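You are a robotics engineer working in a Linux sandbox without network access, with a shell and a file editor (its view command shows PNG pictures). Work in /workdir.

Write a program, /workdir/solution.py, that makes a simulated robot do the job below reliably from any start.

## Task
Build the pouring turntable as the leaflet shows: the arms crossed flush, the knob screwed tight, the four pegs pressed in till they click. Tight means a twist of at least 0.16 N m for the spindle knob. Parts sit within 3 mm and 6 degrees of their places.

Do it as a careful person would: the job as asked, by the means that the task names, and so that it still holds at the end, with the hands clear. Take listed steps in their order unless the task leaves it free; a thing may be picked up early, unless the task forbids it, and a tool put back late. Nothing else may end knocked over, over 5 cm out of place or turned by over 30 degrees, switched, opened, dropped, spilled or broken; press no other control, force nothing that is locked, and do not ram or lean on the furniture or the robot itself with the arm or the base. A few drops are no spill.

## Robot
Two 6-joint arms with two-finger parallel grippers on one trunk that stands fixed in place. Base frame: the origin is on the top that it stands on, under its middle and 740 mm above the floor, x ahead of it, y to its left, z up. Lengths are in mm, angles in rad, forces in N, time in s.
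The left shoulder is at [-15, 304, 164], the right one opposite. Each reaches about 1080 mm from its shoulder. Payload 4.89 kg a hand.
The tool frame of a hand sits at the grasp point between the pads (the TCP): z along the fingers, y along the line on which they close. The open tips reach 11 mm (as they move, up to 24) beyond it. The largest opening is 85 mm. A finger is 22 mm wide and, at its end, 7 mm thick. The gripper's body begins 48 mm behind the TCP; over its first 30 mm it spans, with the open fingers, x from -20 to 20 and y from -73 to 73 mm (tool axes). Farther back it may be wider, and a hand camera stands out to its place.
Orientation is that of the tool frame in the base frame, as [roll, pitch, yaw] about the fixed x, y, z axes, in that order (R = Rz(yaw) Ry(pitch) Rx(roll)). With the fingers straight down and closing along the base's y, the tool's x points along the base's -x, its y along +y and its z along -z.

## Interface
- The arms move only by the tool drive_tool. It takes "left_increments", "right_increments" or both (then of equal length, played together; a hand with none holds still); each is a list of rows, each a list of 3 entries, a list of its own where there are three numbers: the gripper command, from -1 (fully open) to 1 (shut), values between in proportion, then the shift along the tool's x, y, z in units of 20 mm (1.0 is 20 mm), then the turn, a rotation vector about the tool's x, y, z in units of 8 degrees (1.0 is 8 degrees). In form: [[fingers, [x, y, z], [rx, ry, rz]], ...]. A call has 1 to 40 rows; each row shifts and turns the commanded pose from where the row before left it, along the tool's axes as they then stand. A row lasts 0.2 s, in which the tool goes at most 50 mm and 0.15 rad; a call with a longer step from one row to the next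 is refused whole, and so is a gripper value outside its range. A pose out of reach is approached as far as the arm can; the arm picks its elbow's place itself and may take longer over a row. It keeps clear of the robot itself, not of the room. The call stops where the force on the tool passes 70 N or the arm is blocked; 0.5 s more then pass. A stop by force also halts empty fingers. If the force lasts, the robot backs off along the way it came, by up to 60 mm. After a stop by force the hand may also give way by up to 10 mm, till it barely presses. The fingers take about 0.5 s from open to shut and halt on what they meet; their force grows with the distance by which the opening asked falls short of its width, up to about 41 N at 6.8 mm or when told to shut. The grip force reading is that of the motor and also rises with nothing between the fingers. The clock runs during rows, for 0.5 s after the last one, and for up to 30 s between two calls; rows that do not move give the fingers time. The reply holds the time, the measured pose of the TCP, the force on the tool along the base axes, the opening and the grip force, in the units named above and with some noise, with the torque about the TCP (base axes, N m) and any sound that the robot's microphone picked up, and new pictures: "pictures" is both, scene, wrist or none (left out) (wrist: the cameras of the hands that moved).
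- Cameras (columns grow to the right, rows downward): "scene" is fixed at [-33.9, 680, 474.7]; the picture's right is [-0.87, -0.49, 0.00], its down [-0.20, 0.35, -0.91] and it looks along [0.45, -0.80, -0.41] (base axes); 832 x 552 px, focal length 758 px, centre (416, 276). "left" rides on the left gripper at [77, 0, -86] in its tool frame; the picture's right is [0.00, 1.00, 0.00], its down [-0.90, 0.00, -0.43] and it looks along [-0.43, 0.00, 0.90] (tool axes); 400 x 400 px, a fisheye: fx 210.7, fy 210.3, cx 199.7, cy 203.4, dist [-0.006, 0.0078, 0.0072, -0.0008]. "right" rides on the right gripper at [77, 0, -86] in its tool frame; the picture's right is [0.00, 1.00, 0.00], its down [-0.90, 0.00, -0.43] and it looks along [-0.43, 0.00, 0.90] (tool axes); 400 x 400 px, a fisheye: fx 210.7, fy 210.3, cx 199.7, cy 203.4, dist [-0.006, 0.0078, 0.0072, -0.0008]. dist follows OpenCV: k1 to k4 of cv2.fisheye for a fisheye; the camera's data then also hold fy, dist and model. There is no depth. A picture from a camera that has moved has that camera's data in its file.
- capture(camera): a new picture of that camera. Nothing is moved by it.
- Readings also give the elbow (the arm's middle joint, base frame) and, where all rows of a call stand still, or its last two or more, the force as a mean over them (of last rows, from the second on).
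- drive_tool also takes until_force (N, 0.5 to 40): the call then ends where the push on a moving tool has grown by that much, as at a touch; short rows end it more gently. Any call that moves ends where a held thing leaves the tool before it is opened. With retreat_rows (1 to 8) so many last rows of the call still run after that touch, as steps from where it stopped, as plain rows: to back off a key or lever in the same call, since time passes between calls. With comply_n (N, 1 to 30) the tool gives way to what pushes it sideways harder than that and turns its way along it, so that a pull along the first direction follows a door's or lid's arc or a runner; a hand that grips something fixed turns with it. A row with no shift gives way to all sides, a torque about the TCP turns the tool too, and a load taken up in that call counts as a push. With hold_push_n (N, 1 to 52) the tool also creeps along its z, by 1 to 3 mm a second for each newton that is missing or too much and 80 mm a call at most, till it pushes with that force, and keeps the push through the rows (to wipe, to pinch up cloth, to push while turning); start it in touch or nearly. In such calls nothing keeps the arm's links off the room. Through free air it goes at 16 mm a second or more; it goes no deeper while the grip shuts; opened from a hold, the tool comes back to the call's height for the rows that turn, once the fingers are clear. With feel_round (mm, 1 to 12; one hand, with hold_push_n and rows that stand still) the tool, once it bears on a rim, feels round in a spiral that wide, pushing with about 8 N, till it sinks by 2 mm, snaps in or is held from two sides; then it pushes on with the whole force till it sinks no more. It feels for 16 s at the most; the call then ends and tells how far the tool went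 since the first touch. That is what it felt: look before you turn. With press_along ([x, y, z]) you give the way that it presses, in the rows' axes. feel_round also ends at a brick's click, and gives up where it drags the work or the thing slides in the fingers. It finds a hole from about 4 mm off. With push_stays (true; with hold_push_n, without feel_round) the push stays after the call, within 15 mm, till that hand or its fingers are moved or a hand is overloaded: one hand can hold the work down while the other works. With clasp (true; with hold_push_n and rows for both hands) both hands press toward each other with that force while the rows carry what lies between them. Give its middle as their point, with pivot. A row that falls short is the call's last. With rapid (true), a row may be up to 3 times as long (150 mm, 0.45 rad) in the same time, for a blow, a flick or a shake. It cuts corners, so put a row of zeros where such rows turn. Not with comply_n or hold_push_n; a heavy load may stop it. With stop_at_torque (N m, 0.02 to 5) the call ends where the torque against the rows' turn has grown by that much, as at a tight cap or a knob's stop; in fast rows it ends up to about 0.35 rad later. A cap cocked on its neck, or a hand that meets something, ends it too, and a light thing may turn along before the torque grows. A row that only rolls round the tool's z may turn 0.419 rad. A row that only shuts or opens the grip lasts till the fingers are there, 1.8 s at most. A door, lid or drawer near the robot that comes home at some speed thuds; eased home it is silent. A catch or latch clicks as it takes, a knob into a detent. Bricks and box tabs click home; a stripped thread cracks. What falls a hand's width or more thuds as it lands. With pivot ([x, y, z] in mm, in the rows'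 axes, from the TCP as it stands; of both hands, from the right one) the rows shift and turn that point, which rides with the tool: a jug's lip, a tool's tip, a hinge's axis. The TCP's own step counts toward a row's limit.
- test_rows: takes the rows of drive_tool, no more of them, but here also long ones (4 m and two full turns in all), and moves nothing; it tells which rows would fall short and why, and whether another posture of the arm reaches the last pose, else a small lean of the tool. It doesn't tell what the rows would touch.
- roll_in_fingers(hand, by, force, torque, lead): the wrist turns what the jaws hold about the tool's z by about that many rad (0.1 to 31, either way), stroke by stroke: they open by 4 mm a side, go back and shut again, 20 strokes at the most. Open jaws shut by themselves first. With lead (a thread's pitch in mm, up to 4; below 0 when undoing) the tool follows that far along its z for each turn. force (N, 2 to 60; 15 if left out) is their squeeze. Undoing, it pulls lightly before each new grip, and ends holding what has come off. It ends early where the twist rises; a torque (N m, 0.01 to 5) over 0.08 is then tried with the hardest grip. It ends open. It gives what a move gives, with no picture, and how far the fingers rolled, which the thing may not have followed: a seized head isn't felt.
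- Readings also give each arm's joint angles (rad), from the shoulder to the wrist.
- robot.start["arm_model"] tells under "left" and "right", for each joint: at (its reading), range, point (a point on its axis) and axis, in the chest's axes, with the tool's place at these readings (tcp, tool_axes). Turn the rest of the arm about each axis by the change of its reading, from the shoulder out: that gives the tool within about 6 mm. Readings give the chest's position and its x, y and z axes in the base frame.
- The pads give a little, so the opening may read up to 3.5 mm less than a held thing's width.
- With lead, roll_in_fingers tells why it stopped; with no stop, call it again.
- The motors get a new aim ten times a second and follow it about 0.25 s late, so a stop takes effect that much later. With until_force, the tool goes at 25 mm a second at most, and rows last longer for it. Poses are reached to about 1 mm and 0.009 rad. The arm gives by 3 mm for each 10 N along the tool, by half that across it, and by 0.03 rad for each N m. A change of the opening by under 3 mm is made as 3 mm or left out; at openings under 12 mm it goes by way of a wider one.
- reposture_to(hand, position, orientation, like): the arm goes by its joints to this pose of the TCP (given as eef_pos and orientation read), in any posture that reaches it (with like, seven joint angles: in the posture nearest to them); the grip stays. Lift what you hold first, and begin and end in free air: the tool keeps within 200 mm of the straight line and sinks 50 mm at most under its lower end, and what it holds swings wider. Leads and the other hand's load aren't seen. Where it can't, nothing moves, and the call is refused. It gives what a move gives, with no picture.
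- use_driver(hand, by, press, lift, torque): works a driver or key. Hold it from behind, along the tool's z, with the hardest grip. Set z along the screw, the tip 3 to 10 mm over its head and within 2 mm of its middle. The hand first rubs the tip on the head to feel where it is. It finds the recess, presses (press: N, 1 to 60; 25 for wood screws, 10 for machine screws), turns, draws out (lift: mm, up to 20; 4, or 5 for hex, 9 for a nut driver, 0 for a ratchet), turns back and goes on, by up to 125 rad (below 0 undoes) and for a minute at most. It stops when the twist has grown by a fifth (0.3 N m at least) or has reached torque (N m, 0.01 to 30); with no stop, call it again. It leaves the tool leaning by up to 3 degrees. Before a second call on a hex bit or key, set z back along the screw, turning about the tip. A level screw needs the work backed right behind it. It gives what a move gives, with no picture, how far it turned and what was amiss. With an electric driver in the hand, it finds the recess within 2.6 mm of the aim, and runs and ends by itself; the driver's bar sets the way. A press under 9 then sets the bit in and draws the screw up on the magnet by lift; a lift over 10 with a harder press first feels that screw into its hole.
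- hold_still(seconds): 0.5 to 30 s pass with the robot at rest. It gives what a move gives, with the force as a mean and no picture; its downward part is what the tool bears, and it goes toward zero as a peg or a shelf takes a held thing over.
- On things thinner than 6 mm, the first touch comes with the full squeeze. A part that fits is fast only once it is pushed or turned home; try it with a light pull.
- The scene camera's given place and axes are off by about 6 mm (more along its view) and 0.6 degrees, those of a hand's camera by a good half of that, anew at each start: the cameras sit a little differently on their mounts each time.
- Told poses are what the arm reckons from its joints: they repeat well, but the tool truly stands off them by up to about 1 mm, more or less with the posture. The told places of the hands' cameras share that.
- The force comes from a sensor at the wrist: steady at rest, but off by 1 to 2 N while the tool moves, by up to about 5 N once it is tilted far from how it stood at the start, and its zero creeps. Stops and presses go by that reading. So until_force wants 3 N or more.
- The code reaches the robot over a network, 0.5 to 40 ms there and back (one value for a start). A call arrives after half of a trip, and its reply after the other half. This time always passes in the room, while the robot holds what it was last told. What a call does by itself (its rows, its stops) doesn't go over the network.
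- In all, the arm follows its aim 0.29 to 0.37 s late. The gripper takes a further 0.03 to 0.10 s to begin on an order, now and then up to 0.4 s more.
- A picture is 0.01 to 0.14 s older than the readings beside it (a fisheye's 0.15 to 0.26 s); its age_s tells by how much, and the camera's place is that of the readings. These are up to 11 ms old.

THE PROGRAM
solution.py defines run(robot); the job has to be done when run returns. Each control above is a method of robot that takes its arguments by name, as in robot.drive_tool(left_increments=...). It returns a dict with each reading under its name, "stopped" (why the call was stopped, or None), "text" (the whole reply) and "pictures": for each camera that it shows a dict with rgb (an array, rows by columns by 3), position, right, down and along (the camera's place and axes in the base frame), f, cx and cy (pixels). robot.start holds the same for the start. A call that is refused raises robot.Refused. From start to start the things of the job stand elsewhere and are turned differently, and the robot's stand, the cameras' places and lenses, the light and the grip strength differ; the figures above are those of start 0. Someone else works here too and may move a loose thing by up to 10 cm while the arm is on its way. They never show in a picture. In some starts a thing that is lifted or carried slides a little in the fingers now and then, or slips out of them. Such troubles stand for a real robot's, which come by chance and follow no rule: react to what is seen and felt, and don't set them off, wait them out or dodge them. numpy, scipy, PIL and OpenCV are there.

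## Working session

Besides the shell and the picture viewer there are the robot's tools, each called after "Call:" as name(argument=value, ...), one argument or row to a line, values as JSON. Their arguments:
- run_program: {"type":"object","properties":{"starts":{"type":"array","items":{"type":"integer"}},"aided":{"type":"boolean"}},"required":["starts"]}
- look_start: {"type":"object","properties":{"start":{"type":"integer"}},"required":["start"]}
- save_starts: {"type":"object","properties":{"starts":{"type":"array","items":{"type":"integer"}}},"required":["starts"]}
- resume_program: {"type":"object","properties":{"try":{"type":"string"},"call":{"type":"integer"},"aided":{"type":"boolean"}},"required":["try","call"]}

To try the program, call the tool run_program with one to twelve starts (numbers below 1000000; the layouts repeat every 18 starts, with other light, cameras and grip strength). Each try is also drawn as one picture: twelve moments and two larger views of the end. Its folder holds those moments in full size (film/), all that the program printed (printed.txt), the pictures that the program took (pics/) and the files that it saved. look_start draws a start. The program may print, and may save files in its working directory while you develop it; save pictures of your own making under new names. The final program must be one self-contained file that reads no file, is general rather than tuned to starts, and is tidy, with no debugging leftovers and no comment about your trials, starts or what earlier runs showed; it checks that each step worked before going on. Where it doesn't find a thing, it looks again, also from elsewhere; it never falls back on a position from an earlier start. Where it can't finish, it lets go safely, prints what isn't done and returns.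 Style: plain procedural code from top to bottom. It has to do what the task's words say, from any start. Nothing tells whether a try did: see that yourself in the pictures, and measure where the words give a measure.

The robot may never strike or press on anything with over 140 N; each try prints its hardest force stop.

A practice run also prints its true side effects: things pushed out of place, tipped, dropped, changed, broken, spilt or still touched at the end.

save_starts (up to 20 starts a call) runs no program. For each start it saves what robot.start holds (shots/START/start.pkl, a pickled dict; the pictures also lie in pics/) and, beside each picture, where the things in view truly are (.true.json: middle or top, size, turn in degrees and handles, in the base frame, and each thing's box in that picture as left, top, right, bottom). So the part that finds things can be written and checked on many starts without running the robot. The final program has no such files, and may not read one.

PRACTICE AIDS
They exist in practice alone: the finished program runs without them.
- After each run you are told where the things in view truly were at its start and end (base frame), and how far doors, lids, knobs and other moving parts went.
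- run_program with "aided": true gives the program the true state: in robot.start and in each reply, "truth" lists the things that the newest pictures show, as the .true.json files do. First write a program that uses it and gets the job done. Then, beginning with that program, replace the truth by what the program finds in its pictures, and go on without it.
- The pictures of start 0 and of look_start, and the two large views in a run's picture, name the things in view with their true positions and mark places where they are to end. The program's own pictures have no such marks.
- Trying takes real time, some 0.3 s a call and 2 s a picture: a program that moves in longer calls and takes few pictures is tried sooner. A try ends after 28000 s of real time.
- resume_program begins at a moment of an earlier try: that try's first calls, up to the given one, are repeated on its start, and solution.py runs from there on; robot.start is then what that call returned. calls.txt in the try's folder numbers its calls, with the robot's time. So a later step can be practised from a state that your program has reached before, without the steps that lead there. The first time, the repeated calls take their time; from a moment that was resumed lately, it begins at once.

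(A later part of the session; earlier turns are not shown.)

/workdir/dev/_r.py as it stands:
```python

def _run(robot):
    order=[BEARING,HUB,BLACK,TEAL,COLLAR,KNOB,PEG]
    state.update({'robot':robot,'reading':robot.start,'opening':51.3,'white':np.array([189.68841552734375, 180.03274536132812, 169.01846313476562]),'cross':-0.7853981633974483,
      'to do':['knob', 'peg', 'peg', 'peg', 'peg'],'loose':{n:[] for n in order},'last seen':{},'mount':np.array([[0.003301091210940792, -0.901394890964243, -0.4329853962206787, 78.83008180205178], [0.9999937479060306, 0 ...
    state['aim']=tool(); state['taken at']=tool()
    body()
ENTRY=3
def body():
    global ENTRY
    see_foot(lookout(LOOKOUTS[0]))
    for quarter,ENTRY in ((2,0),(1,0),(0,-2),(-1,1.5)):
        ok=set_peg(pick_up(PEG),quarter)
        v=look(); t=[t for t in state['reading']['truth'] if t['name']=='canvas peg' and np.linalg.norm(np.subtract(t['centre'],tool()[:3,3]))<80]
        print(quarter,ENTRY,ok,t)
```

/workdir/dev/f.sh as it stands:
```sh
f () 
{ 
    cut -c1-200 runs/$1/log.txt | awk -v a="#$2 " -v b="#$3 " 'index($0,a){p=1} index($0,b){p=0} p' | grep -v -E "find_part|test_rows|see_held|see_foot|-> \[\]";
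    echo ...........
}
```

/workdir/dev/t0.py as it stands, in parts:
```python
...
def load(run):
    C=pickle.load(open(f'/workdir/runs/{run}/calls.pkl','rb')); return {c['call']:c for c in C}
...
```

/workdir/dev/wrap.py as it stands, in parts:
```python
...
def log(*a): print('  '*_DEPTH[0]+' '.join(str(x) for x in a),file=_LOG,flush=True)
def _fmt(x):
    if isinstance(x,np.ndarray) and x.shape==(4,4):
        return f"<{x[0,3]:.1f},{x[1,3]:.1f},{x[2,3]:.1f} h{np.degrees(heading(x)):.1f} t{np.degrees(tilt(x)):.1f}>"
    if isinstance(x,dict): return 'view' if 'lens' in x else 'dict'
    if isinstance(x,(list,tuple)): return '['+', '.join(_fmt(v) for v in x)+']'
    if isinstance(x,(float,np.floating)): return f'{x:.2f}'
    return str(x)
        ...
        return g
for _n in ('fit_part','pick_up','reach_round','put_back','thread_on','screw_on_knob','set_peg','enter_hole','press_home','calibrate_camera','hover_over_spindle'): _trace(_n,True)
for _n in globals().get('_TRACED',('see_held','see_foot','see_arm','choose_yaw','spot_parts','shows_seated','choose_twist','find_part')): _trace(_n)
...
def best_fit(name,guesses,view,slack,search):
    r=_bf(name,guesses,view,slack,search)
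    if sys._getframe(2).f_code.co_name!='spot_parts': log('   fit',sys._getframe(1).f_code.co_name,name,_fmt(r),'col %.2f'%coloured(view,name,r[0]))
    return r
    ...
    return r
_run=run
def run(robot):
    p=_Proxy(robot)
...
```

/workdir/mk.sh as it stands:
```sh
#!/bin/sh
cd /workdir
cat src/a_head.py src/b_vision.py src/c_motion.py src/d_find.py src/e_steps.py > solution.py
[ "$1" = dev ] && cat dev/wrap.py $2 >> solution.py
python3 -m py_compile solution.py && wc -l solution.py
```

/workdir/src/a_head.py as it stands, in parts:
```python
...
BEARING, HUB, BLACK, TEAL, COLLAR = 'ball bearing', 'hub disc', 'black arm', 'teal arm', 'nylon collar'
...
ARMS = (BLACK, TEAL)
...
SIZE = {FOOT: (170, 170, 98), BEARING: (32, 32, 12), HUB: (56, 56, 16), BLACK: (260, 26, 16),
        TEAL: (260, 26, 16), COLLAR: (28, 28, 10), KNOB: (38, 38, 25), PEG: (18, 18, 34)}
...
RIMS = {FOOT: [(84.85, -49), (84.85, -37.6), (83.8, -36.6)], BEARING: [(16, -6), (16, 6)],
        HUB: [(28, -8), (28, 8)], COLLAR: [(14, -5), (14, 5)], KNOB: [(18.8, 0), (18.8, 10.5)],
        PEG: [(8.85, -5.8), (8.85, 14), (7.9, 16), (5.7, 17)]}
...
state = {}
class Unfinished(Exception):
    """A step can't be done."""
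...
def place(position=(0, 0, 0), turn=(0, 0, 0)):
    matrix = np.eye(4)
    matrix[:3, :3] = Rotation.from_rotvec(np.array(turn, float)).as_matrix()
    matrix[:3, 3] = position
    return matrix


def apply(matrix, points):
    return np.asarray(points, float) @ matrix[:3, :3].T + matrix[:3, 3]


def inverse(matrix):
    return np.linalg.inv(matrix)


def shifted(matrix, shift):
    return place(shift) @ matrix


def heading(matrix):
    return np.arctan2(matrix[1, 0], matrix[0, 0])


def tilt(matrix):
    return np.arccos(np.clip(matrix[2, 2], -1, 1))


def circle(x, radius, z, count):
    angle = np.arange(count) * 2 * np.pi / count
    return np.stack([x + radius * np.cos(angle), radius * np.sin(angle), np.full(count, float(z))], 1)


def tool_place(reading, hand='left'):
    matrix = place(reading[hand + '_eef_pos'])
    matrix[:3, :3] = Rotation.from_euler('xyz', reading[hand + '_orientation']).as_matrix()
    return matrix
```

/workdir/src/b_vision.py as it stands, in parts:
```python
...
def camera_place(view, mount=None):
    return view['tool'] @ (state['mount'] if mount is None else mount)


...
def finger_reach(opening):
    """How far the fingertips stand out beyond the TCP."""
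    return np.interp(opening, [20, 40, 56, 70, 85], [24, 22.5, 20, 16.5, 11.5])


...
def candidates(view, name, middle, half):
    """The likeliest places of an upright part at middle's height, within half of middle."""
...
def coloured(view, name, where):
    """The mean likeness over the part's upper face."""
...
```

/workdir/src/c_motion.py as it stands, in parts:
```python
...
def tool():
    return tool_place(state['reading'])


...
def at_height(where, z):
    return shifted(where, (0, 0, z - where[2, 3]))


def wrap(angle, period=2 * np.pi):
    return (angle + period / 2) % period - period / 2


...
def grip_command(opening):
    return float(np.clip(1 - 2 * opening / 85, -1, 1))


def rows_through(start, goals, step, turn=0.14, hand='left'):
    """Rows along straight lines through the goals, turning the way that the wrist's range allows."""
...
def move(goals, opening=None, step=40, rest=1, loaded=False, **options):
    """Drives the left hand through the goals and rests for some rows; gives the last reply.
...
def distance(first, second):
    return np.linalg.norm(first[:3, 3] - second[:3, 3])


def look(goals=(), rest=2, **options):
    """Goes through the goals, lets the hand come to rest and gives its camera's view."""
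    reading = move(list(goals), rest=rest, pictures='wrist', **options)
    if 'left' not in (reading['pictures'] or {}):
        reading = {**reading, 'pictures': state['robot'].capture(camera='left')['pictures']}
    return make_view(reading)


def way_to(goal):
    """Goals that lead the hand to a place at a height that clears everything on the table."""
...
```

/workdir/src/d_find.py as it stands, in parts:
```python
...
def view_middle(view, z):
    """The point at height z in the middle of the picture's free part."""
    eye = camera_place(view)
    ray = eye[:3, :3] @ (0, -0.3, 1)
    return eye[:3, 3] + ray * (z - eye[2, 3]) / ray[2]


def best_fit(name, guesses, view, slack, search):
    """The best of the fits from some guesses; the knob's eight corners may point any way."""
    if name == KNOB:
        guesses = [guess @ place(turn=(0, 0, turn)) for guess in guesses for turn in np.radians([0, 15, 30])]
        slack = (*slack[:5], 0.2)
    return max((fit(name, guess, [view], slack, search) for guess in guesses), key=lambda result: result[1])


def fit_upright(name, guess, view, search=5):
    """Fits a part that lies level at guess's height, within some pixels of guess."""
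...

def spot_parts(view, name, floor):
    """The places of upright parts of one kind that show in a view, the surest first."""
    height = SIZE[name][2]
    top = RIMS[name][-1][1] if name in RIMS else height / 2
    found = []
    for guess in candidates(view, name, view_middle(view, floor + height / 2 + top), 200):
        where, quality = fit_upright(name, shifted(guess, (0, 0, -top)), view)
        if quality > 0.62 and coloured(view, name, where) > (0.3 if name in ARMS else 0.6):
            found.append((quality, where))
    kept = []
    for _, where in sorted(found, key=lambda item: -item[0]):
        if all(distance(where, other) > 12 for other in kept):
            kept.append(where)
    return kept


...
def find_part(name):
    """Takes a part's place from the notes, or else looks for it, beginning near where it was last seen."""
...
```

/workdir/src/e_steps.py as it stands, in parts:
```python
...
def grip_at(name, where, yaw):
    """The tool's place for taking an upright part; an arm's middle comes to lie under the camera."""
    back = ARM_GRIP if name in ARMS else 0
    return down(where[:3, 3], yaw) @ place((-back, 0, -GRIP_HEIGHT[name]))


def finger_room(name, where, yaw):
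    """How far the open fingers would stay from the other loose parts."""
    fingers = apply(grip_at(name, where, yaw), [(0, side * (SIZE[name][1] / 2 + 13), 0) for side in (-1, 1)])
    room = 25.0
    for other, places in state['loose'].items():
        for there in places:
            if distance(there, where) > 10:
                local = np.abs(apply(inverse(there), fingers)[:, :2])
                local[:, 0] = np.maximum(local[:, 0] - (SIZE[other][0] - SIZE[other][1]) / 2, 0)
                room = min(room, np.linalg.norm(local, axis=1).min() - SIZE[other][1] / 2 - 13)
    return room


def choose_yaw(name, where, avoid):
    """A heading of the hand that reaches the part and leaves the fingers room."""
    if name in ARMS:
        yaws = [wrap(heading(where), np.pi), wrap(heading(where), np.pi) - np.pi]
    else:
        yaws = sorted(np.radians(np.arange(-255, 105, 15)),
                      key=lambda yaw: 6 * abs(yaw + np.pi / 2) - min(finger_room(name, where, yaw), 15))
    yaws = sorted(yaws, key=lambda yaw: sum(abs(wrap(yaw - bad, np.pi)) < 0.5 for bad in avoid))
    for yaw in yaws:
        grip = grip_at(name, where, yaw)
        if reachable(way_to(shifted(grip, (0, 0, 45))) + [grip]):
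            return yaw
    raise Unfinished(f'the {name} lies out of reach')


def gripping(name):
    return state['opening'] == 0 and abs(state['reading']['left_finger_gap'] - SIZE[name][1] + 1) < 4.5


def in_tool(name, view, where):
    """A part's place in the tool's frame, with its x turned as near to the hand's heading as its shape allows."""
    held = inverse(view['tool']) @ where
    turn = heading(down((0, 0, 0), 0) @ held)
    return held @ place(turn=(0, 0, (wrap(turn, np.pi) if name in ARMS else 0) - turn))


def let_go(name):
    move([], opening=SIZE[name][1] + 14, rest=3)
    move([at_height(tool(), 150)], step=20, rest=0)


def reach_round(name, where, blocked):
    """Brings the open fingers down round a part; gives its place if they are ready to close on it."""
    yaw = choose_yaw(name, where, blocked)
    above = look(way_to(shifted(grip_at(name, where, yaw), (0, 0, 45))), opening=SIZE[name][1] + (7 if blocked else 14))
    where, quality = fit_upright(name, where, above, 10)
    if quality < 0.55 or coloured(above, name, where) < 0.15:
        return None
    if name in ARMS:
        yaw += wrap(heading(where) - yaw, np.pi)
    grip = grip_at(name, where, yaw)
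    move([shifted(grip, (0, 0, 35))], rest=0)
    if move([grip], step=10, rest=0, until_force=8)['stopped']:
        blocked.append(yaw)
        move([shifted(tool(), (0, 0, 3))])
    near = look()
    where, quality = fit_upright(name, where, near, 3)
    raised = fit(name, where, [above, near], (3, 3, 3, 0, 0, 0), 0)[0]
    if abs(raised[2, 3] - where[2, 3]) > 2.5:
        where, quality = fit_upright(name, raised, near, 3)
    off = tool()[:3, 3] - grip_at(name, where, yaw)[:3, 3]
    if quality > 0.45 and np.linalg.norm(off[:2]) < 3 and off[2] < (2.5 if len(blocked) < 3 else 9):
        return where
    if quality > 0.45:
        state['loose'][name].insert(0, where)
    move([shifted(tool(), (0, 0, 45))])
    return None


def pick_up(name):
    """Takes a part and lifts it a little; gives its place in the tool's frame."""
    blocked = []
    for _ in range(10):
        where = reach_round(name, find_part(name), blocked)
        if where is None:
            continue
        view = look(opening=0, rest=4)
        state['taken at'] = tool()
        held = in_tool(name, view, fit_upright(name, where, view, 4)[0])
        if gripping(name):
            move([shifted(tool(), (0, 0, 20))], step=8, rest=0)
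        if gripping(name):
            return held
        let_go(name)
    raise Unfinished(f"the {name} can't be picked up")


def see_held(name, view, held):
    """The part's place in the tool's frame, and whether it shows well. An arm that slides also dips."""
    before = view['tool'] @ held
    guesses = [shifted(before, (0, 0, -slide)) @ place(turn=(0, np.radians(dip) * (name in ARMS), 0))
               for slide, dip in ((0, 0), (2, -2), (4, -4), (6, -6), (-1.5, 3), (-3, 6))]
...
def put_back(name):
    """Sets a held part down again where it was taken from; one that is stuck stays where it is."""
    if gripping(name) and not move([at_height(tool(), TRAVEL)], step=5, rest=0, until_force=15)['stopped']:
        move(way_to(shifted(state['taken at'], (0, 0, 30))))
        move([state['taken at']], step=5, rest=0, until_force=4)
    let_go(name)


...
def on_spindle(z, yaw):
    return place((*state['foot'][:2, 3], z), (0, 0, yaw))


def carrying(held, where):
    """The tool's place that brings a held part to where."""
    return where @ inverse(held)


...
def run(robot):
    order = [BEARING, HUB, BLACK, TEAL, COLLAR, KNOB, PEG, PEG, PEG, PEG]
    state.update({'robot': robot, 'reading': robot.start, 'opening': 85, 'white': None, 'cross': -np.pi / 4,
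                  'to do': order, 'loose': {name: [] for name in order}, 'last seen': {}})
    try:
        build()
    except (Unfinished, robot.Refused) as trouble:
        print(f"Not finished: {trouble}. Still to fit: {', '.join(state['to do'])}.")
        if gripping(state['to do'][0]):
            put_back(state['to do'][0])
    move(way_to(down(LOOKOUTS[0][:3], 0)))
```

```bash
cd /workdir && python3 - <<'E'
p='src/d_find.py'; s=open(p).read()
s=s.replace('''def spot_parts(view, name, floor):
    """The places of upright parts of one kind that show in a view, the surest first."""
    height = SIZE[name][2]
    top = RIMS[name][-1][1] if name in RIMS else height / 2
    found = []
    for guess in candidates(view, name, view_middle(view, floor + height / 2 + top), 200):
        where, quality = fit_upright(name, shifted(guess, (0, 0, -top)), view)
''','''def fit_loose(name, guess, view, search=5):
    """Fits a part near guess: upright, or else resting askew on something if that explains much more."""
    upright, quality = fit_upright(name, guess, view, search)
    if quality > 0.8 or coloured(view, name, upright) < 0.15:
        return upright, quality
    level = place(upright[:3, 3], (0, 0, heading(upright)))
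    ray = camera_place(view)[:3, 3] - level[:3, 3]
    leans = [(0.3, 0, 0), (-0.3, 0, 0), (0, 0.08, 0), (0, -0.08, 0)] if name in ARMS else circle(0, 0.3, 0, 6)
    guesses = [shifted(level, ray * rise / ray[2]) @ place(turn=lean) for rise in (0, 8, 20) for lean in leans]
    askew = best_fit(name, guesses, view, (5, 5, 6, 0.2, 0.05 if name in ARMS else 0.2, 0.06 * (name in ARMS)), search)
    return askew if askew[1] > max(quality + 0.12, 0.7) and askew[0][2, 3] > 0 else (upright, quality)


def spot_parts(view, name, floor):
    """The places of the parts of one kind that show in a view, the surest first."""
    height = SIZE[name][2]
    top = RIMS[name][-1][1] if name in RIMS else height / 2
    found = []
    for guess in candidates(view, name, view_middle(view, floor + height / 2 + top), 200):
        fitting = fit_loose if name == state['to do'][0] and not found else fit_upright
        where, quality = fitting(name, shifted(guess, (0, 0, -top)), view)
''')
open(p,'w').write(s)
p='src/e_steps.py'; s=open(p).read()
s=s.replace("where, quality = fit_upright(name, where, above, 10)","where, quality = fit_loose(name, where, above, 10)")
s=s.replace("where, quality = fit_upright(name, where, near, 3)\n    raised","where, quality = fit_loose(name, where, near, 3)\n    raised")
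s=s.replace('''    """Takes a part and lifts it a little; gives its place in the tool's frame."""
    blocked = []
    for _ in range(10):
        where = reach_round(name, find_part(name), blocked)
        if where is None:
            continue
        view = look(opening=0, rest=4)
        state['taken at'] = tool()
        held = in_tool(name, view, fit_upright(name, where, view, 4)[0])
        if gripping(name):
            move([shifted(tool(), (0, 0, 20))], step=8, rest=0)
        if gripping(name):
            return held
        let_go(name)
''','''    """Takes a part and lifts it a little; gives its place in the tool's frame.

    A part that lies askew is first laid level where it came from.
    """
    blocked = []
    for _ in range(10):
        where = reach_round(name, find_part(name), blocked)
        if where is None:
            continue
        view = look(opening=0, rest=4)
        level = tilt(where) < 0.04
        if level or name not in state['taken at']:
            state['taken at'][name] = tool()
        held = in_tool(name, view, fit_upright(name, where, view, 4)[0])
        if gripping(name):
            move([shifted(tool(), (0, 0, 20))], step=8, rest=0)
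        if gripping(name) and level:
            return held
        put_back(name)
        blocked.clear()
''')
s=s.replace("shifted(state['taken at'], (0, 0, 30))","shifted(state['taken at'][name], (0, 0, 30))").replace("move([state['taken at']], step","move([state['taken at'][name]], step")
s=s.replace("""        move([state['taken at'][name]], step=5, rest=0, until_force=4)
""","""        move([state['taken at'][name]], step=5, rest=0, until_force=4)
        state['last seen'][name] = tool()[:2, 3]
""")
s=s.replace("'last seen': {}})","'last seen': {}, 'taken at': {}})")
open(p,'w').write(s)
p='dev/wrap.py'; s=open(p).read()
s=s.replace("""    if sys._getframe(2).f_code.co_name!='spot_parts': log(""","""    if 'spot_parts' not in [sys._getframe(i).f_code.co_name for i in (2,3,4)]: log(""")
s=s.replace("""_run=run
""","""_fl=fit_loose
def fit_loose(name,guess,view,*a):
    r=_fl(name,guess,view,*a)
    if a or tilt(r[0])>0.01: log('   fit loose',name,_fmt(r),'col %.2f'%coloured(view,name,r[0]))
    return r
_run=run
""")
open(p,'w').write(s)
E
cat > dev/drop.py <<'E'

# ---- practice only: drop parts on the way
_hov=hover_over_spindle
_drops={}
def hover_over_spindle(name,held,yaw):
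    rng=state.setdefault('rng',np.random.default_rng(int(abs(state['robot'].start['left_eef_pos'][1])*10)))
    if _drops.get(name,0)<{BEARING:2,HUB:2,BLACK:2,TEAL:1}.get(name,0):
        _drops[name]=_drops.get(name,0)+1
        rows=rows_through(tool(),way_to(carrying(held,on_spindle(130,yaw))),40)
        k=int(rng.integers(2,7))
        for r in rows[k:]: r[0]=grip_command(SIZE[name][1]+12)
        log('DROP',name,k)
        state['reading']=state['robot'].drive_tool(left_increments=rows[:k+3])
        r=move([],opening=0,rest=4,pictures='both')
        log('DROPPED',[(t['centre'],t['tilt']) for t in r.get('truth',[]) if t['name']==name])
        return None
    return _hov(name,held,yaw)
_fp=fit_part
def fit_part(name):
    if name==COLLAR: raise Unfinished('enough')
    return _fp(name)
E
./mk.sh dev dev/drop.py
```

```text
1102 solution.py
```

Call:
run_program(
  starts=[45,47,49,51],
  aided=true,
)

```text
start 45: the program ran to its end; ended at 367 s after 154 calls; force stops 0; side effects: none; picture: runs/023_start45/film.png
truly, at the start (base frame, mm): spindle foot middle [273.0, 5.0, 49.0], turned -160.0 degrees; ball bearing middle [211.0, -197.0, 10.0], turned 90.0 degrees; hub disc middle [216.0, -297.0, 12.0], turned 90.0 degrees; nylon collar middle [286.0, -197.0, 9.0], turned 90.0 degrees; black arm middle [273.0, 270.0, 12.0], turned -178.0 degrees; teal arm middle [276.0, 200.0, 12.0], turned -178.0 degrees; spindle knob middle [296.0, -297.0, 17.0], turned 90.0 degrees; canvas peg middle [361.0, -177.0, 24.0], turned 90.0 degrees; canvas peg middle [361.0, -227.0, 24.0], turned 90.0 degrees; canvas peg middle [361.0, -277.0, 24.0], turned 90.0 degrees; canvas peg middle [361.0, -327.0, 24.0], turned 90.0 degrees; turntable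 leaflet middle [576.0, 40.0, 133.0], turned -95.0 degrees; turntable parts tray middle [286.0, -252.0, 9.0], turned -90.0 degrees; turntable arms tray middle [275.0, 235.0, 6.0], turned -88.0 degrees
truly, at the end (base frame, mm): spindle foot middle [273.0, 5.0, 49.0], turned -160.0 degrees; ball bearing middle [273.0, 4.0, 40.0], turned 158.0 degrees; hub disc middle [272.0, 5.0, 54.0], turned 137.0 degrees; nylon collar middle [286.0, -197.0, 9.0], turned 90.0 degrees; black arm middle [275.0, 235.0, 17.0], turned 180.0 degrees; teal arm middle [276.0, 200.0, 12.0], turned -178.0 degrees; spindle knob middle [296.0, -297.0, 17.0], turned 90.0 degrees; canvas peg middle [361.0, -177.0, 24.0], turned 90.0 degrees; canvas peg middle [361.0, -227.0, 24.0], turned 90.0 degrees; canvas peg middle [361.0, -277.0, 24.0], turned 90.0 degrees; canvas peg middle [361.0, -327.0, 24.0], turned 90.0 degrees; turntable leaflet middle [576.0, 40.0, 133.0], turned -95.0 degrees; turntable arms tray middle [275.0, 235.0, 6.0], turned -88.0 degrees; turntable parts tray middle [286.0, -252.0, 9.0], turned -90.0 degrees
Not finished: the black arm can't be found. Still to fit: black arm, teal arm, nylon collar, knob, peg, peg, peg, peg.
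left ['black arm', 'teal arm', 'nylon collar', 'knob', 'peg', 'peg', 'peg', 'peg'] clock 367.0 calls 154 pics 82

start 47: the program ran to its end; ended at 366 s after 175 calls; force stops 0; side effects: none; picture: runs/023_start47/film.png
truly, at the start (base frame, mm): spindle foot middle [285.0, -21.0, 49.0], turned -1.0 degrees; ball bearing middle [196.0, -235.0, 10.0], turned 95.0 degrees; hub disc middle [209.0, -334.0, 12.0], turned 95.0 degrees; nylon collar middle [270.0, -228.0, 9.0], turned 95.0 degrees; black arm middle [327.0, 320.0, 12.0], turned 172.0 degrees; teal arm middle [317.0, 251.0, 12.0], turned 172.0 degrees; spindle knob middle [289.0, -327.0, 17.0], turned 95.0 degrees; canvas peg middle [343.0, -202.0, 24.0], turned 95.0 degrees; canvas peg middle [348.0, -252.0, 24.0], turned 95.0 degrees; canvas peg middle [352.0, -302.0, 24.0], turned 95.0 degrees; canvas peg middle [356.0, -352.0, 24.0], turned 95.0 degrees; turntable leaflet middle [599.0, 15.0, 133.0], turned -90.0 degrees; turntable parts tray middle [275.0, -283.0, 9.0], turned -85.0 degrees
truly, at the end (base frame, mm): spindle foot middle [285.0, -21.0, 49.0], turned -1.0 degrees; ball bearing middle [284.0, -21.0, 40.0], turned 113.0 degrees; hub disc middle [285.0, -21.0, 54.0], turned 107.0 degrees; nylon collar middle [270.0, -228.0, 9.0], turned 95.0 degrees; black arm middle [284.0, -21.0, 70.0], turned 139.0 degrees; teal arm middle [284.0, -21.0, 70.0], turned -130.0 degrees; spindle knob middle [289.0, -327.0, 17.0], turned 95.0 degrees; canvas peg middle [343.0, -202.0, 24.0], turned 95.0 degrees; canvas peg middle [348.0, -252.0, 24.0], turned 95.0 degrees; canvas peg middle [352.0, -302.0, 24.0], turned 95.0 degrees; canvas peg middle [356.0, -352.0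, 24.0], turned 95.0 degrees; turntable leaflet middle [599.0, 15.0, 133.0], turned -90.0 degrees; turntable parts tray middle [275.0, -283.0, 9.0], turned -85.0 degrees; turntable arms tray middle [322.0, 286.0, 6.0], turned -98.0 degrees
Not finished: enough. Still to fit: nylon collar, knob, peg, peg, peg, peg.
left ['nylon collar', 'knob', 'peg', 'peg', 'peg', 'peg'] clock 366.1 calls 175 pics 90

start 49: the program ran to its end; ended at 367 s after 205 calls; force stops 0; side effects: none; picture: runs/023_start49/film.png
truly, at the start (base frame, mm): spindle foot middle [316.0, -13.0, 49.0], turned -147.0 degrees; ball bearing middle [218.0, -252.0, 10.0], turned 103.0 degrees; hub disc middle [246.0, -348.0, 12.0], turned 103.0 degrees; nylon collar middle [291.0, -235.0, 9.0], turned 103.0 degrees; black arm middle [324.0, 306.0, 12.0], turned 170.0 degrees; teal arm middle [311.0, 237.0, 12.0], turned 170.0 degrees; spindle knob middle [324.0, -330.0, 17.0], turned 103.0 degrees; canvas peg middle [359.0, -198.0, 24.0], turned 103.0 degrees; canvas peg middle [370.0, -247.0, 24.0], turned 103.0 degrees; canvas peg middle [382.0, -295.0, 24.0], turned 103.0 degrees; canvas peg middle [394.0, -344.0, 24.0], turned 103.0 degrees; turntable leaflet middle [598.0, 8.0, 133.0], turned -89.0 degrees; turntable parts tray middle [303.0, -288.0, 9.0], turned -77.0 degrees; turntable arms tray middle [317.0, 271.0, 6.0], turned -100.0 degrees
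truly, at the end (base frame, mm): spindle foot middle [316.0, -13.0, 49.0], turned -147.0 degrees; ball bearing middle [316.0, -13.0, 40.0], turned 113.0 degrees; hub disc middle [316.0, -13.0, 54.0], turned 68.0 degrees; black arm middle [323.0, 278.0, 12.0], turned 166.0 degrees; teal arm middle [311.0, 237.0, 12.0], turned 170.0 degrees; spindle knob middle [324.0, -330.0, 17.0], turned 103.0 degrees; canvas peg middle [382.0, -295.0, 24.0], turned 103.0 degrees; canvas peg middle [394.0, -344.0, 24.0], turned 103.0 degrees; turntable leaflet middle [598.0, 8.0, 133.0], turned -89.0 degrees; turntable arms tray middle [317.0, 271.0, 6.0], turned -100.0 degrees; turntable parts tray middle [303.0, -288.0, 9.0], turned -77.0 degrees
Not finished: the black arm can't be picked up. Still to fit: black arm, teal arm, nylon collar, knob, peg, peg, peg, peg.
left ['black arm', 'teal arm', 'nylon collar', 'knob', 'peg', 'peg', 'peg', 'peg'] clock 367.2 calls 205 pics 89

start 51: the program ran to its end; ended at 380 s after 184 calls; force stops 0; side effects: none; picture: runs/023_start51/film.png
truly, at the start (base frame, mm): spindle foot middle [282.0, -3.0, 49.0], turned 119.0 degrees; ball bearing middle [209.0, -220.0, 10.0], turned 94.0 degrees; hub disc middle [221.0, -319.0, 12.0], turned 94.0 degrees; nylon collar middle [283.0, -214.0, 9.0], turned 94.0 degrees; black arm middle [322.0, 317.0, 12.0], turned -177.0 degrees; teal arm middle [325.0, 247.0, 12.0], turned -177.0 degrees; spindle knob middle [301.0, -313.0, 17.0], turned 94.0 degrees; canvas peg middle [356.0, -188.0, 24.0], turned 94.0 degrees; canvas peg middle [360.0, -238.0, 24.0], turned 94.0 degrees; canvas peg middle [364.0, -288.0, 24.0], turned 94.0 degrees; canvas peg middle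 [368.0, -338.0, 24.0], turned 94.0 degrees; turntable leaflet middle [599.0, 15.0, 133.0], turned -90.0 degrees; turntable parts tray middle [288.0, -269.0, 9.0], turned -86.0 degrees; turntable arms tray middle [324.0, 282.0, 6.0], turned -87.0 degrees
truly, at the end (base frame, mm): spindle foot middle [282.0, -3.0, 49.0], turned 119.0 degrees; ball bearing middle [282.0, -3.0, 40.0], turned 111.0 degrees; hub disc middle [282.0, -3.0, 54.0], turned 112.0 degrees; nylon collar middle [283.0, -214.0, 9.0], turned 94.0 degrees; black arm middle [282.0, -3.0, 70.0], turned 134.0 degrees; teal arm middle [282.0, -3.0, 70.0], turned -137.0 degrees; spindle knob middle [301.0, -313.0, 17.0], turned 94.0 degrees; canvas peg middle [356.0, -188.0, 24.0], turned 94.0 degrees; canvas peg middle [360.0, -238.0, 24.0], turned 94.0 degrees; canvas peg middle [364.0, -288.0, 24.0], turned 94.0 degrees; canvas peg middle [368.0, -338.0, 24.0], turned 94.0 degrees; turntable leaflet middle [599.0, 15.0, 133.0], turned -90.0 degrees; turntable parts tray middle [288.0, -269.0, 9.0], turned -86.0 degrees; turntable arms tray middle [324.0, 282.0, 6.0], turned -87.0 degrees
Not finished: enough. Still to fit: nylon collar, knob, peg, peg, peg, peg.
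left ['nylon collar', 'knob', 'peg', 'peg', 'peg', 'peg'] clock 379.6 calls 184 pics 93
```

```bash
cd /workdir && for s in 45 47 49 51; do echo == $s; grep -h -E "DROP" runs/023_start$s/log.txt | paste - - | tr -s ' '; done; cut -c1-200 runs/023_start49/log.txt | grep -v -E "test_rows|-> \[\]|fit fit_upright|find_part" | awk '/DROP black/{p=1} p' | head -90
```

```text
== 45
 DROP ball bearing 6	 DROPPED [([256.0, -131.0, 12.0], 26)]
 DROP ball bearing 2	 DROPPED [([241.0, -255.0, 10.0], 0)]
 DROP hub disc 2	 DROPPED [([217.0, -298.0, 12.0], 0)]
 DROP hub disc 6	 DROPPED [([233.0, -210.0, 12.0], 0)]
 DROP black arm 2	 DROPPED [([274.0, 270.0, 12.0], 0)]
 DROP black arm 5	 DROPPED [([275.0, 235.0, 17.0], 90)]
== 47
 DROP ball bearing 2	 DROPPED [([197.0, -236.0, 10.0], 0)]
 DROP ball bearing 2	 DROPPED [([197.0, -236.0, 10.0], 0)]
 DROP hub disc 3	 DROPPED [([210.0, -335.0, 12.0], 0)]
 DROP hub disc 4	 DROPPED [([209.0, -333.0, 12.0], 0)]
 DROP black arm 2	 DROPPED [([327.0, 320.0, 12.0], 0)]
 DROP black arm 2	 DROPPED [([328.0, 321.0, 12.0], 0)]
 DROP teal arm 4	 DROPPED [([317.0, 249.0, 12.0], 0)]
== 49
 DROP ball bearing 4	 DROPPED [([220.0, -251.0, 10.0], 0)]
 DROP ball bearing 3	 DROPPED [([220.0, -252.0, 10.0], 0)]
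 DROP hub disc 6	 DROPPED [([264.0, -263.0, 17.0], 11)]
 DROP hub disc 5	 DROPPED [([255.0, -318.0, 12.0], 0)]
 DROP black arm 5	 DROPPED [([323.0, 278.0, 12.0], 0)]
== 51
 DROP ball bearing 5	 DROPPED [([223.0, -182.0, 14.0], 14)]
 DROP ball bearing 6	 DROPPED [([230.0, -182.0, 10.0], 0)]
 DROP hub disc 3	 DROPPED [([221.0, -319.0, 12.0], 0)]
 DROP hub disc 2	 DROPPED [([221.0, -318.0, 12.0], 0)]
 DROP black arm 6	 DROPPED [([300.0, 165.0, 8.0], 0)]
 DROP black arm 3	 DROPPED [([301.0, 165.0, 8.0], 0)]
 DROP teal arm 3	 DROPPED [([327.0, 238.0, 12.0], 0)]
    DROP black arm 5
    #129 drive [8] t270 [347.8, 150.4, 169.4] y-25.9 F[0.0, 0.1, 0.2] gap38.2 stops so far: 1
    #130 drive [4, 'both'] t271 [347.9, 150.4, 169.2] y-25.9 F[-0.3, 0.7, 0.1] gap0.0 stops so far: 1
    DROPPED [([323.0, 278.0, 12.0], 0)]
    >> put_back [black arm]
      #131 drive [3] t273 [347.9, 150.4, 169.2] y-25.9 F[-0.3, 0.7, 0.2] gap40.0 stops so far: 1
      #132 drive [1] t274 [348.0, 150.4, 149.9] y-25.9 F[0.1, 0.0, 0.5] gap40.0 stops so far: 1
    << put_back  -> None
      #133 drive [9, 'wrist'] t276 [315.8, -12.3, 150.0] y-44.9 F[0.1, -0.1, 0.4] gap40.0 stops so far: 1
      == see_foot [view] -> True
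         fit shows_seated black arm [<316.0,-13.0,86.5 h-45.7 t0.0>, 0.15] col 0.11
    == shows_seated [black arm, -0.79] -> False
  << thread_on  -> False
<< fit_part  -> False
>> fit_part [black arm]
  >> thread_on [black arm]
    >> pick_up [black arm]
        #134 drive [11, 'wrist'] t279 [320.1, 270.0, 200.1] y-0.1 F[-0.3, 0.0, -0.2] gap85.0 stops so far: 1
             fit upright black arm [<323.0,278.3,12.0 h-13.5 t0.0>, 0.86] col 0.88
        == spot_parts [view, black arm, 4] -> [<323.0,278.3,12.0 h-13.5 t0.0>]
        == spot_parts [view, teal arm, 4] -> [<311.3,237.1,12.0 h-10.2 t0.0>]
      >> reach_round [black arm, <323.0,278.3,12.0 h-13.5 t0.0>, []]
        == choose_yaw [black arm, <323.0,278.3,12.0 h-13.5 t0.0>, []] -> -0.23
        #136 drive [7, 'wrist'] t286 [353.4, 270.9, 75.2] y-13.4 F[-0.4, 0.3, 0.8] gap40.0 stops so far: 1
             truth black arm [323.0, 278.0, 12.0] yaw 166.0 tilt 0 in tool [31.  -0.  63.3]
           fit upright black arm [<323.0,278.0,12.0 h-13.5 t0.0>, 0.82] col 0.87
           fit loose black arm [<323.0,278.0,12.0 h-13.5 t0.0>, 0.82] col 0.87
        #137 drive [1] t286 [354.4, 270.6, 65.0] y-13.4 F[-0.3, 0.0, 0.2] gap40.0 stops so far: 1
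        #138 drive [4, 8] t288 [354.6, 270.4, 36.9] y-13.4 F[-0.2, 0.3, 1.4] gap40.0 stops so far: 1 stopped in row 4 
        #139 drive [2] t290 [354.3, 270.5, 39.9] y-13.4 F[-0.6, 0.4, 0.0] gap40.0 stops so far: 1
        #140 drive [2, 'wrist'] t291 [354.3, 270.5, 39.9] y-13.4 F[-0.6, 0.3, -0.2] gap40.0 stops so far: 1
             truth black arm [323.0, 278.0, 12.0] yaw 166.0 tilt 0 in tool [32.3 -0.1 27.7]
           fit upright black arm [<322.8,278.1,12.0 h-13.5 t0.0>, 0.85] col 0.91
           fit loose black arm [<322.8,278.1,12.0 h-13.5 t0.0>, 0.85] col 0.91
        #141 drive [3] t292 [354.4, 270.5, 84.5] y-13.4 F[-0.4, -0.2, -0.7] gap40.0 stops so far: 1
      << reach_round  -> None
      >> reach_round [black arm, <322.8,278.1,12.0 h-13.5 t0.0>, [-0.23]]
        == choose_yaw [black arm, <322.8,278.1,12.0 h-13.5 t0.0>, [-0.23]] -> -0.24
        #143 drive [3, 'wrist'] t293 [353.7, 271.0, 75.3] y-13.9 F[-0.6, 0.1, 0.1] gap33.1 stops so far: 1
             truth black arm [323.0, 278.0, 12.0] yaw 166.0 tilt 0 in tool [31.7 -0.4 63.2]
           fit upright black arm [<323.0,278.0,12.0 h-13.5 t0.0>, 0.81] col 0.84
           fit loose black arm [<323.0,278.0,12.0 h-13.5 t0.0>, 0.81] col 0.84
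        #144 drive [1] t294 [353.5, 270.1, 65.1] y-13.4 F[-0.5, 0.4, 0.2] gap33.1 stops so far: 1
        #145 drive [4, 8] t296 [354.3, 270.7, 37.6] y-13.4 F[0.2, -0.5, 0.8] gap33.1 stops so far: 1 stopped in row 4 
        #146 drive [2] t297 [354.2, 270.5, 40.3] y-13.4 F[-0.9, -0.2, -0.8] gap33.1 stops so far: 1
        #147 drive [2, 'wrist'] t298 [354.3, 270.5, 40.3] y-13.4 F[-0.7, -0.1, -0.7] gap33.1 stops so far: 1
             truth black arm [323.0, 278.0, 12.0] yaw 166.0 tilt 0 in tool [32.3 -0.1 28.2]
           fit upright black arm [<322.8,277.9,12.0 h-13.5 t0.0>, 0.84] col 0.91
           fit loose black arm [<322.8,277.9,12.0 h-13.5 t0.0>, 0.84] col 0.91
        #148 drive [3] t300 [354.6, 270.7, 85.4] y-13.4 F[-0.2, -0.1, -0.3] gap33.1 stops so far: 1
      << reach_round  -> None
      >> reach_round [black arm, <322.8,277.9,12.0 h-13.5 t0.0>, [-0.23, -0.24]]
        == choose_yaw [black arm, <322.8,277.9,12.0 h-13.5 t0.0>, [-0.23, -0.24]] -> -0.24
        #150 drive [3, 'wrist'] t301 [354.0, 271.0, 74.9] y-13.4 F[-0.2, 0.5, 0.1] gap33.1 stops so far: 1
             truth black arm [323.0, 278.0, 12.0] yaw 166.0 tilt 0 in tool [31.9 -0.1 62.8]
           fit upright black arm [<323.1,278.0,12.0 h-13.5 t0.0>, 0.83] col 0.84
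           fit loose black arm [<323.1,278.0,12.0 h-13.5 t0.0>, 0.83] col 0.84
        #151 drive [1] t302 [354.5, 269.7, 64.9] y-13.9 F[-0.1, 0.0, 0.9] gap33.1 stops so far: 1
        #152 drive [4, 8] t304 [354.3, 270.6, 37.3] y-13.4 F[-0.6, -0.2, 0.9] gap33.1 stops so far: 1 stopped in row 4 
        #153 drive [2] t305 [354.1, 270.6, 40.1] y-13.4 F[0.0, 0.7, -0.3] gap33.1 stops so far: 1
        #154 drive [2, 'wrist'] t306 [354.1, 270.6, 40.1] y-13.4 F[-0.2, 0.6, -0.4] gap33.1 stops so far: 1
             truth black arm [323.0, 278.0, 12.0] yaw 166.0 tilt 0 in tool [32.  -0.1 28.1]
           fit upright black arm [<322.7,278.0,12.0 h-13.6 t0.0>, 0.87] col 0.88
           fit loose black arm [<322.7,278.0,12.0 h-13.6 t0.0>, 0.87] col 0.88
        #155 drive [3] t308 [353.8, 270.8, 85.4] y-13.4 F[-0.4, 0.2, -0.9] gap33.1 stops so far: 1
      << reach_round  -> None
      >> reach_round [black arm, <322.7,278.0,12.0 h-13.6 t0.0>, [-0.23, -0.24, -0.24]]
        == choose_yaw [black arm, <322.7,278.0,12.0 h-13.6 t0.0>, [-0.23, -0.24, -0.24]] -> -0.24
        #157 drive [3, 'wrist'] t309 [354.1, 270.8, 74.9] y-13.4 F[-0.7, 0.0, 0.5] gap33.1 stops so far: 1
             truth black arm [323.0, 278.0, 12.0] yaw 166.0 tilt 0 in tool [31.8  0.2 63. ]
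           fit upright black arm [<323.0,278.0,12.0 h-13.5 t0.0>, 0.83] col 0.90
           fit loose black arm [<323.0,278.0,12.0 h-13.5 t0.0>, 0.83] col 0.90
        #158 drive [1] t310 [353.8, 269.6, 65.1] y-13.4 F[-0.6, 0.2, 0.2] gap33.1 stops so far: 1
        #159 drive [4, 8] t312 [354.5, 270.6, 37.4] y-13.5 F[-0.4, 0.5, 1.0] gap33.1 stops so far: 1 stopped in row 4 
        #160 drive [2] t313 [354.4, 270.7, 40.1] y-13.5 F[-0.2, 0.0, 0.1] gap33.1 stops so far: 1
        #161 drive [2, 'wrist'] t314 [354.4, 270.7, 40.1] y-13.5 F[0.1, 0.0, 0.0] gap33.1 stops so far: 1
             truth black arm [323.0, 278.0, 12.0] yaw 166.0 tilt 0 in tool [32.2 -0.3 28.1]
           fit upright black arm [<322.8,278.0,12.0 h-13.6 t0.0>, 0.86] col 0.89
           fit loose black arm [<322.8,278.0,12.0 h-13.6 t0.0>, 0.86] col 0.89
        #162 drive [3] t315 [354.4, 270.6, 85.6] y-13.5 F[-0.4, 0.2, -1.1] gap33.1 stops so far: 1
      << reach_round  -> None
      >> reach_round [black arm, <322.8,278.0,12.0 h-13.6 t0.0>, [-0.23, -0.24, -0.24, -0.24]]
        == choose_yaw [black arm, <322.8,278.0,12.0 h-13.6 t0.0>, [-0.23, -0.24, -0.24, -0.24]] -> -0.24
        #164 drive [3, 'wrist'] t317 [353.8, 270.8, 74.2] y-13.5 F[-0.2, -0.1, 0.8] gap33.1 stops so far: 1
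             truth black arm [323.0, 278.0, 12.0] yaw 166.0 tilt 0 in tool [31.6 -0.3 62.2]
           fit upright black arm [<323.1,277.7,12.0 h-13.5 t0.0>, 0.82] col 0.88
           fit loose black arm [<323.1,277.7,12.0 h-13.5 t0.0>, 0.82] col 0.88
        #165 drive [1] t318 [353.8, 270.0, 65.4] y-13.9 F[-0.5, -0.2, 0.6] gap33.1 stops so far: 1
        #166 drive [4, 8] t320 [354.4, 270.6, 37.3] y-13.3 F[-0.7, 0.8, 1.1] gap33.1 stops so far: 1 stopped in row 4 
        #167 drive [2] t321 [354.5, 270.6, 40.2] y-13.3 F[-0.5, 0.0, -0.3] gap33.1 stops so far: 1
```

```bash
cd /workdir && cat > dev/x.py <<'E'
exec(open('/workdir/dev/t0.py').read())
C=load('023_start49')
for k in range(136,156):
    if k in C and 'left_force' in C[k]:
        c=C[k]; R=tool_place(c)[:3,:3]
        print(k,c['left_eef_pos'],R.T@c['left_force'],(R.T@c['left_torque']).round(3).tolist(),c['stopped'] and c['stopped'][:40])
print(C[138]['text'])
E
python3 dev/x.py; cat dev/res.py; cat dev/b2.py; for r in 014_start32 015_start40; do awk '/black arm/{p=1} p' runs/$r/log.txt | grep -E "^ *#|truth black" | cut -c1-150 | sed -n 1,0p; done; . dev/f.sh; f 014_start32 41 60 | grep -E "#|truth" | cut -c1-140
```

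```text
136 [353.4, 270.9, 75.2] [ 0.46  0.2  -0.8 ] [0.037, -0.06, 0.0] None
137 [354.4, 270.6, 65.0] [ 0.29 -0.07 -0.2 ] [-0.002, -0.051, 0.0] None
138 [354.6, 270.4, 36.9] [ 0.26  0.25 -1.4 ] [0.034, -0.029, -0.0] stopped in row 4 (left hand): the force 
139 [354.3, 270.5, 39.9] [ 0.68  0.25 -0.  ] [0.04, -0.092, 0.009] None
140 [354.3, 270.5, 39.9] [0.65 0.15 0.2 ] [0.018, -0.097, 0.009] None
141 [354.4, 270.5, 84.5] [ 0.35 -0.29  0.7 ] [-0.031, -0.044, 0.01] None
143 [353.7, 271.0, 75.3] [ 0.61 -0.05 -0.1 ] [-0.01, -0.08, -0.02] None
144 [353.5, 270.1, 65.1] [ 0.58  0.27 -0.2 ] [0.042, -0.082, -0.02] None
145 [354.3, 270.7, 37.6] [-0.31 -0.44 -0.8 ] [-0.048, -0.03, -0.01] stopped in row 4 (left hand): the force 
146 [354.2, 270.5, 40.3] [ 0.83 -0.41  0.79] [-0.059, -0.12, -0.0] None
147 [354.3, 270.5, 40.3] [ 0.66 -0.26  0.7 ] [-0.043, -0.093, -0.0] None
148 [354.6, 270.7, 85.4] [ 0.17 -0.14  0.3 ] [-0.036, -0.022, 0.01] None
150 [354.0, 271.0, 74.9] [ 0.31  0.44 -0.1 ] [0.054, -0.033, -0.01] None
151 [354.5, 269.7, 64.9] [ 0.1  -0.03 -0.9 ] [-0.012, -0.007, -0.02] None
152 [354.3, 270.6, 37.3] [ 0.54 -0.33 -0.9 ] [0.003, -0.073, -0.0] stopped in row 4 (left hand): the force 
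153 [354.1, 270.6, 40.1] [0.16 0.68 0.3 ] [0.08, -0.009, 0.01] None
154 [354.1, 270.6, 40.1] [0.33 0.54 0.4 ] [0.073, -0.038, 0.01] None
155 [353.8, 270.8, 85.4] [0.44 0.1  0.9 ] [0.015, -0.065, 0.01] None
clock: 288.5
left_eef_pos: [354.6, 270.4, 36.9]
left_orientation: [3.138, 0.003, 2.908]
left_force: [-0.2, 0.3, 1.4]
left_torque: [-0.04, -0.02, 0.0]
left_finger_gap: 40.0
left_finger_force: 0.1
left_joint angles: [0.054, -0.096, 0.0, 2.574, 2.482, 1.573, -0.18]
left_elbow: [19.0, 415.0, 587.1]
right_eef_pos: [-270.7, -724.8, 235.1]
right_orientation: [3.136, 0.002, 0.887]
right_force: [0.6, 0.0, 0.4]
right_torque: [0.01, 0.08, -0.01]
right_finger_gap: 85.3
right_finger_force: 0.0
right_joint angles: [-2.704, -0.112, 0.0, 1.965, 1.852, 1.566, -0.447]
right_elbow: [106.2, -406.1, 586.0]
left joints allow a turn about the tool's z of: [2.793, -3.142]
chest position: [-0.1, 0.0, 164.0]
chest axes: [[1.0, 0.0, 0.0], [0.0, 1.0, 0.0], [0.0, 0.0, 1.0]]
stops so far: 1
stopped in row 4 (left hand): the force on the tool changed by as much as was asked; the commanded pose now lies on the row's line, as far along as the tool got
# res.py RUN CALL body.py -> dev/_r.py : restores the state and runs body()
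exec(open('/workdir/dev/t0.py').read())
run,k=sys.argv[1],int(sys.argv[2]); C=load(run); c=C[k]
foot=[TR(C[i],FOOT) for i in C if i<=k and TR(C[i],FOOT)][-1][0]['centre']
blk=[TR(C[i],BLACK) for i in C if i<=k and TR(C[i],BLACK) and TR(C[i],BLACK)[0]['centre'][2]>60]
cross=np.radians((blk[-1][0]['yaw']+135)%180-135) if blk else -np.pi/4
gap=c['left_finger_gap']; n=c['todo'][0]
open('/workdir/dev/_r.py','w').write(f'''
def _run(robot):
    order=[BEARING,HUB,BLACK,TEAL,COLLAR,KNOB,PEG]
    state.update({{'robot':robot,'reading':robot.start,'opening':{0 if abs(gap-SIZE[n][1]+1)<3 else gap},'white':np.array({c['white'].tolist()}),'cross':{cross},
      'to do':{c['todo']},'loose':{{n:[] for n in order}},'last seen':{{}},'mount':np.array({c['mount'].tolist()}),'foot':place({foot})}})
    state['aim']=tool(); state['taken at']=tool()
    body()
'''+open(sys.argv[3]).read())
ENTRY=3
def body():
    global ENTRY
    see_foot(lookout(LOOKOUTS[0]))
    for quarter,ENTRY in ((2,0),(1,0),(0,-2),(-1,1.5)):
        ok=set_peg(pick_up(PEG),quarter)
        v=look(); t=[t for t in state['reading']['truth'] if t['name']=='canvas peg' and np.linalg.norm(np.subtract(t['centre'],tool()[:3,3]))<80]
        print(quarter,ENTRY,ok,t)
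    #14 test_rows every row is in reach
        #14 test_rows every row is in reach
    #41 drive [15, 'wrist'] t99 [319.8, 269.8, 199.8] y0.1 F[0.2, 0.0, 0.6] gap72.4
  #43 drive [7, 'wrist'] t102 [347.5, 331.3, 75.3] y0.1 F[0.1, 0.6, 0.3] gap50.4
    #44 drive [7, 'wrist'] t104 [320.0, 270.0, 199.3] y0.1 F[1.1, 0.8, 0.1] gap50.4
    #45 drive [14, 'wrist'] t110 [330.1, 169.9, 200.0] y-90.2 F[-0.1, 0.5, -0.5] gap50.4
    #46 drive [6, 'wrist'] t113 [230.3, 59.8, 219.5] y-90.2 F[0.6, 0.3, -0.7] gap50.4
  #48 drive [17, 'wrist'] t119 [351.4, 296.4, 75.7] y0.4 F[0.0, 0.7, 0.7] gap50.4
  #49 drive [1] t120 [348.8, 302.7, 64.9] y0.4 F[0.4, 0.1, 0.1] gap50.4
  #50 drive [4, 8] t122 [350.3, 302.4, 40.6] y0.4 F[-0.7, 1.5, 2.6] gap50.4 stopped in row 4 
  #51 drive [2, 'wrist'] t123 [350.2, 302.4, 40.7] y0.4 F[-0.4, 0.4, 1.6] gap50.4
       truth black arm [318.0, 303.0, 12.0] yaw -180.0 tilt 0 in tool [32.3  0.8 28.5]
  #52 drive [3] t124 [349.4, 302.5, 85.7] y0.4 F[0.2, 0.1, 0.0] gap50.4
    #53 drive [7, 'wrist'] t126 [320.7, 270.7, 200.0] y-0.1 F[0.8, 0.6, 0.4] gap50.4
    #54 drive [14, 'wrist'] t131 [330.1, 169.4, 199.9] y-90.3 F[0.4, 0.2, 0.2] gap50.4
    #55 drive [6, 'wrist'] t135 [230.1, 60.2, 219.9] y-89.7 F[0.6, 0.7, -0.3] gap50.4
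  #57 drive [17, 'wrist'] t140 [351.0, 295.8, 75.8] y0.4 F[0.3, 0.3, 0.5] gap50.4
  #58 drive [1] t141 [349.8, 302.4, 64.6] y0.4 F[0.3, -0.3, 0.9] gap50.4
  #59 drive [4, 8] t143 [350.0, 302.5, 40.7] y-0.0 F[0.2, 1.2, 1.7] gap50.4 stopped in row 4 
```

```bash
cd /workdir && python3 - <<'E'
p='src/e_steps.py'; s=open(p).read()
a=s.index('def finger_room'); b=s.index('def choose_yaw')
s=s[:a]+'''def finger_room(name, where, yaw):
    """How far each open finger would stay from the other loose parts."""
    fingers = apply(grip_at(name, where, yaw), [(0, side * (SIZE[name][1] / 2 + 13), 0) for side in (-1, 1)])
    room = np.full(2, 25.0)
    for other, places in state['loose'].items():
        for there in places:
            if distance(there, where) > 10:
                local = np.abs(apply(inverse(there), fingers)[:, :2])
                local[:, 0] = np.maximum(local[:, 0] - (SIZE[other][0] - SIZE[other][1]) / 2, 0)
                room = np.minimum(room, np.linalg.norm(local, axis=1) - SIZE[other][1] / 2 - 13)
    return room


'''+s[b:]
s=s.replace("min(finger_room(name, where, yaw), 15))","min(*finger_room(name, where, yaw), 15))")
s=s.replace('''def reach_round(name, where, blocked):''','''def draw_clear(name, where, yaw):
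    """Presses the shut fingertips on a part that is hemmed in and draws it away from its neighbour."""
    side = np.sign(np.diff(finger_room(name, where, yaw))[0])
    top = at_height(grip_at(name, where, yaw), where[2, 3] + SIZE[name][2] / 2 + finger_reach(0))
    move([shifted(top, (0, 0, 8))], opening=0, rest=3)
    move([shifted(top, (0, 0, -5))], step=3, rest=0, until_force=4)
    move([tool() @ place((0, 18 * side, 0))], step=3, hold_push_n=5)
    move([shifted(tool(), (0, 0, 40))])


def reach_round(name, where, blocked):''')
s=s.replace('''    if quality > 0.45:
        state['loose'][name].insert(0, where)
    move([shifted(tool(), (0, 0, 45))])
    return None
''','''    move([shifted(tool(), (0, 0, 45))])
    if quality > 0.45 and len(blocked) > 1 and min(finger_room(name, where, yaw)) < 0:
        draw_clear(name, where, yaw)
        blocked.clear()
    elif quality > 0.45:
        state['loose'][name].insert(0, where)
    return None
''')
s=s.replace("move([shifted(tool(), (0, 0, 3))])","move([shifted(tool(), (0, 0, 2))])")
open(p,'w').write(s)
p='dev/res.py'; s=open(p).read()
s=s.replace("state['taken at']=tool()","state['taken at']={{n:tool() for n in order}}")
open(p,'w').write(s)
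p='dev/wrap.py'; s=open(p).read()
s=s.replace("'put_back',","'put_back','draw_clear',")
open(p,'w').write(s)
E
cat > dev/b3.py <<'E'
def body():
    print(fit_part(BLACK))
E
python3 dev/res.py 023_start49 133 dev/b3.py && ./mk.sh dev dev/_r.py
```

```text
1103 solution.py
```

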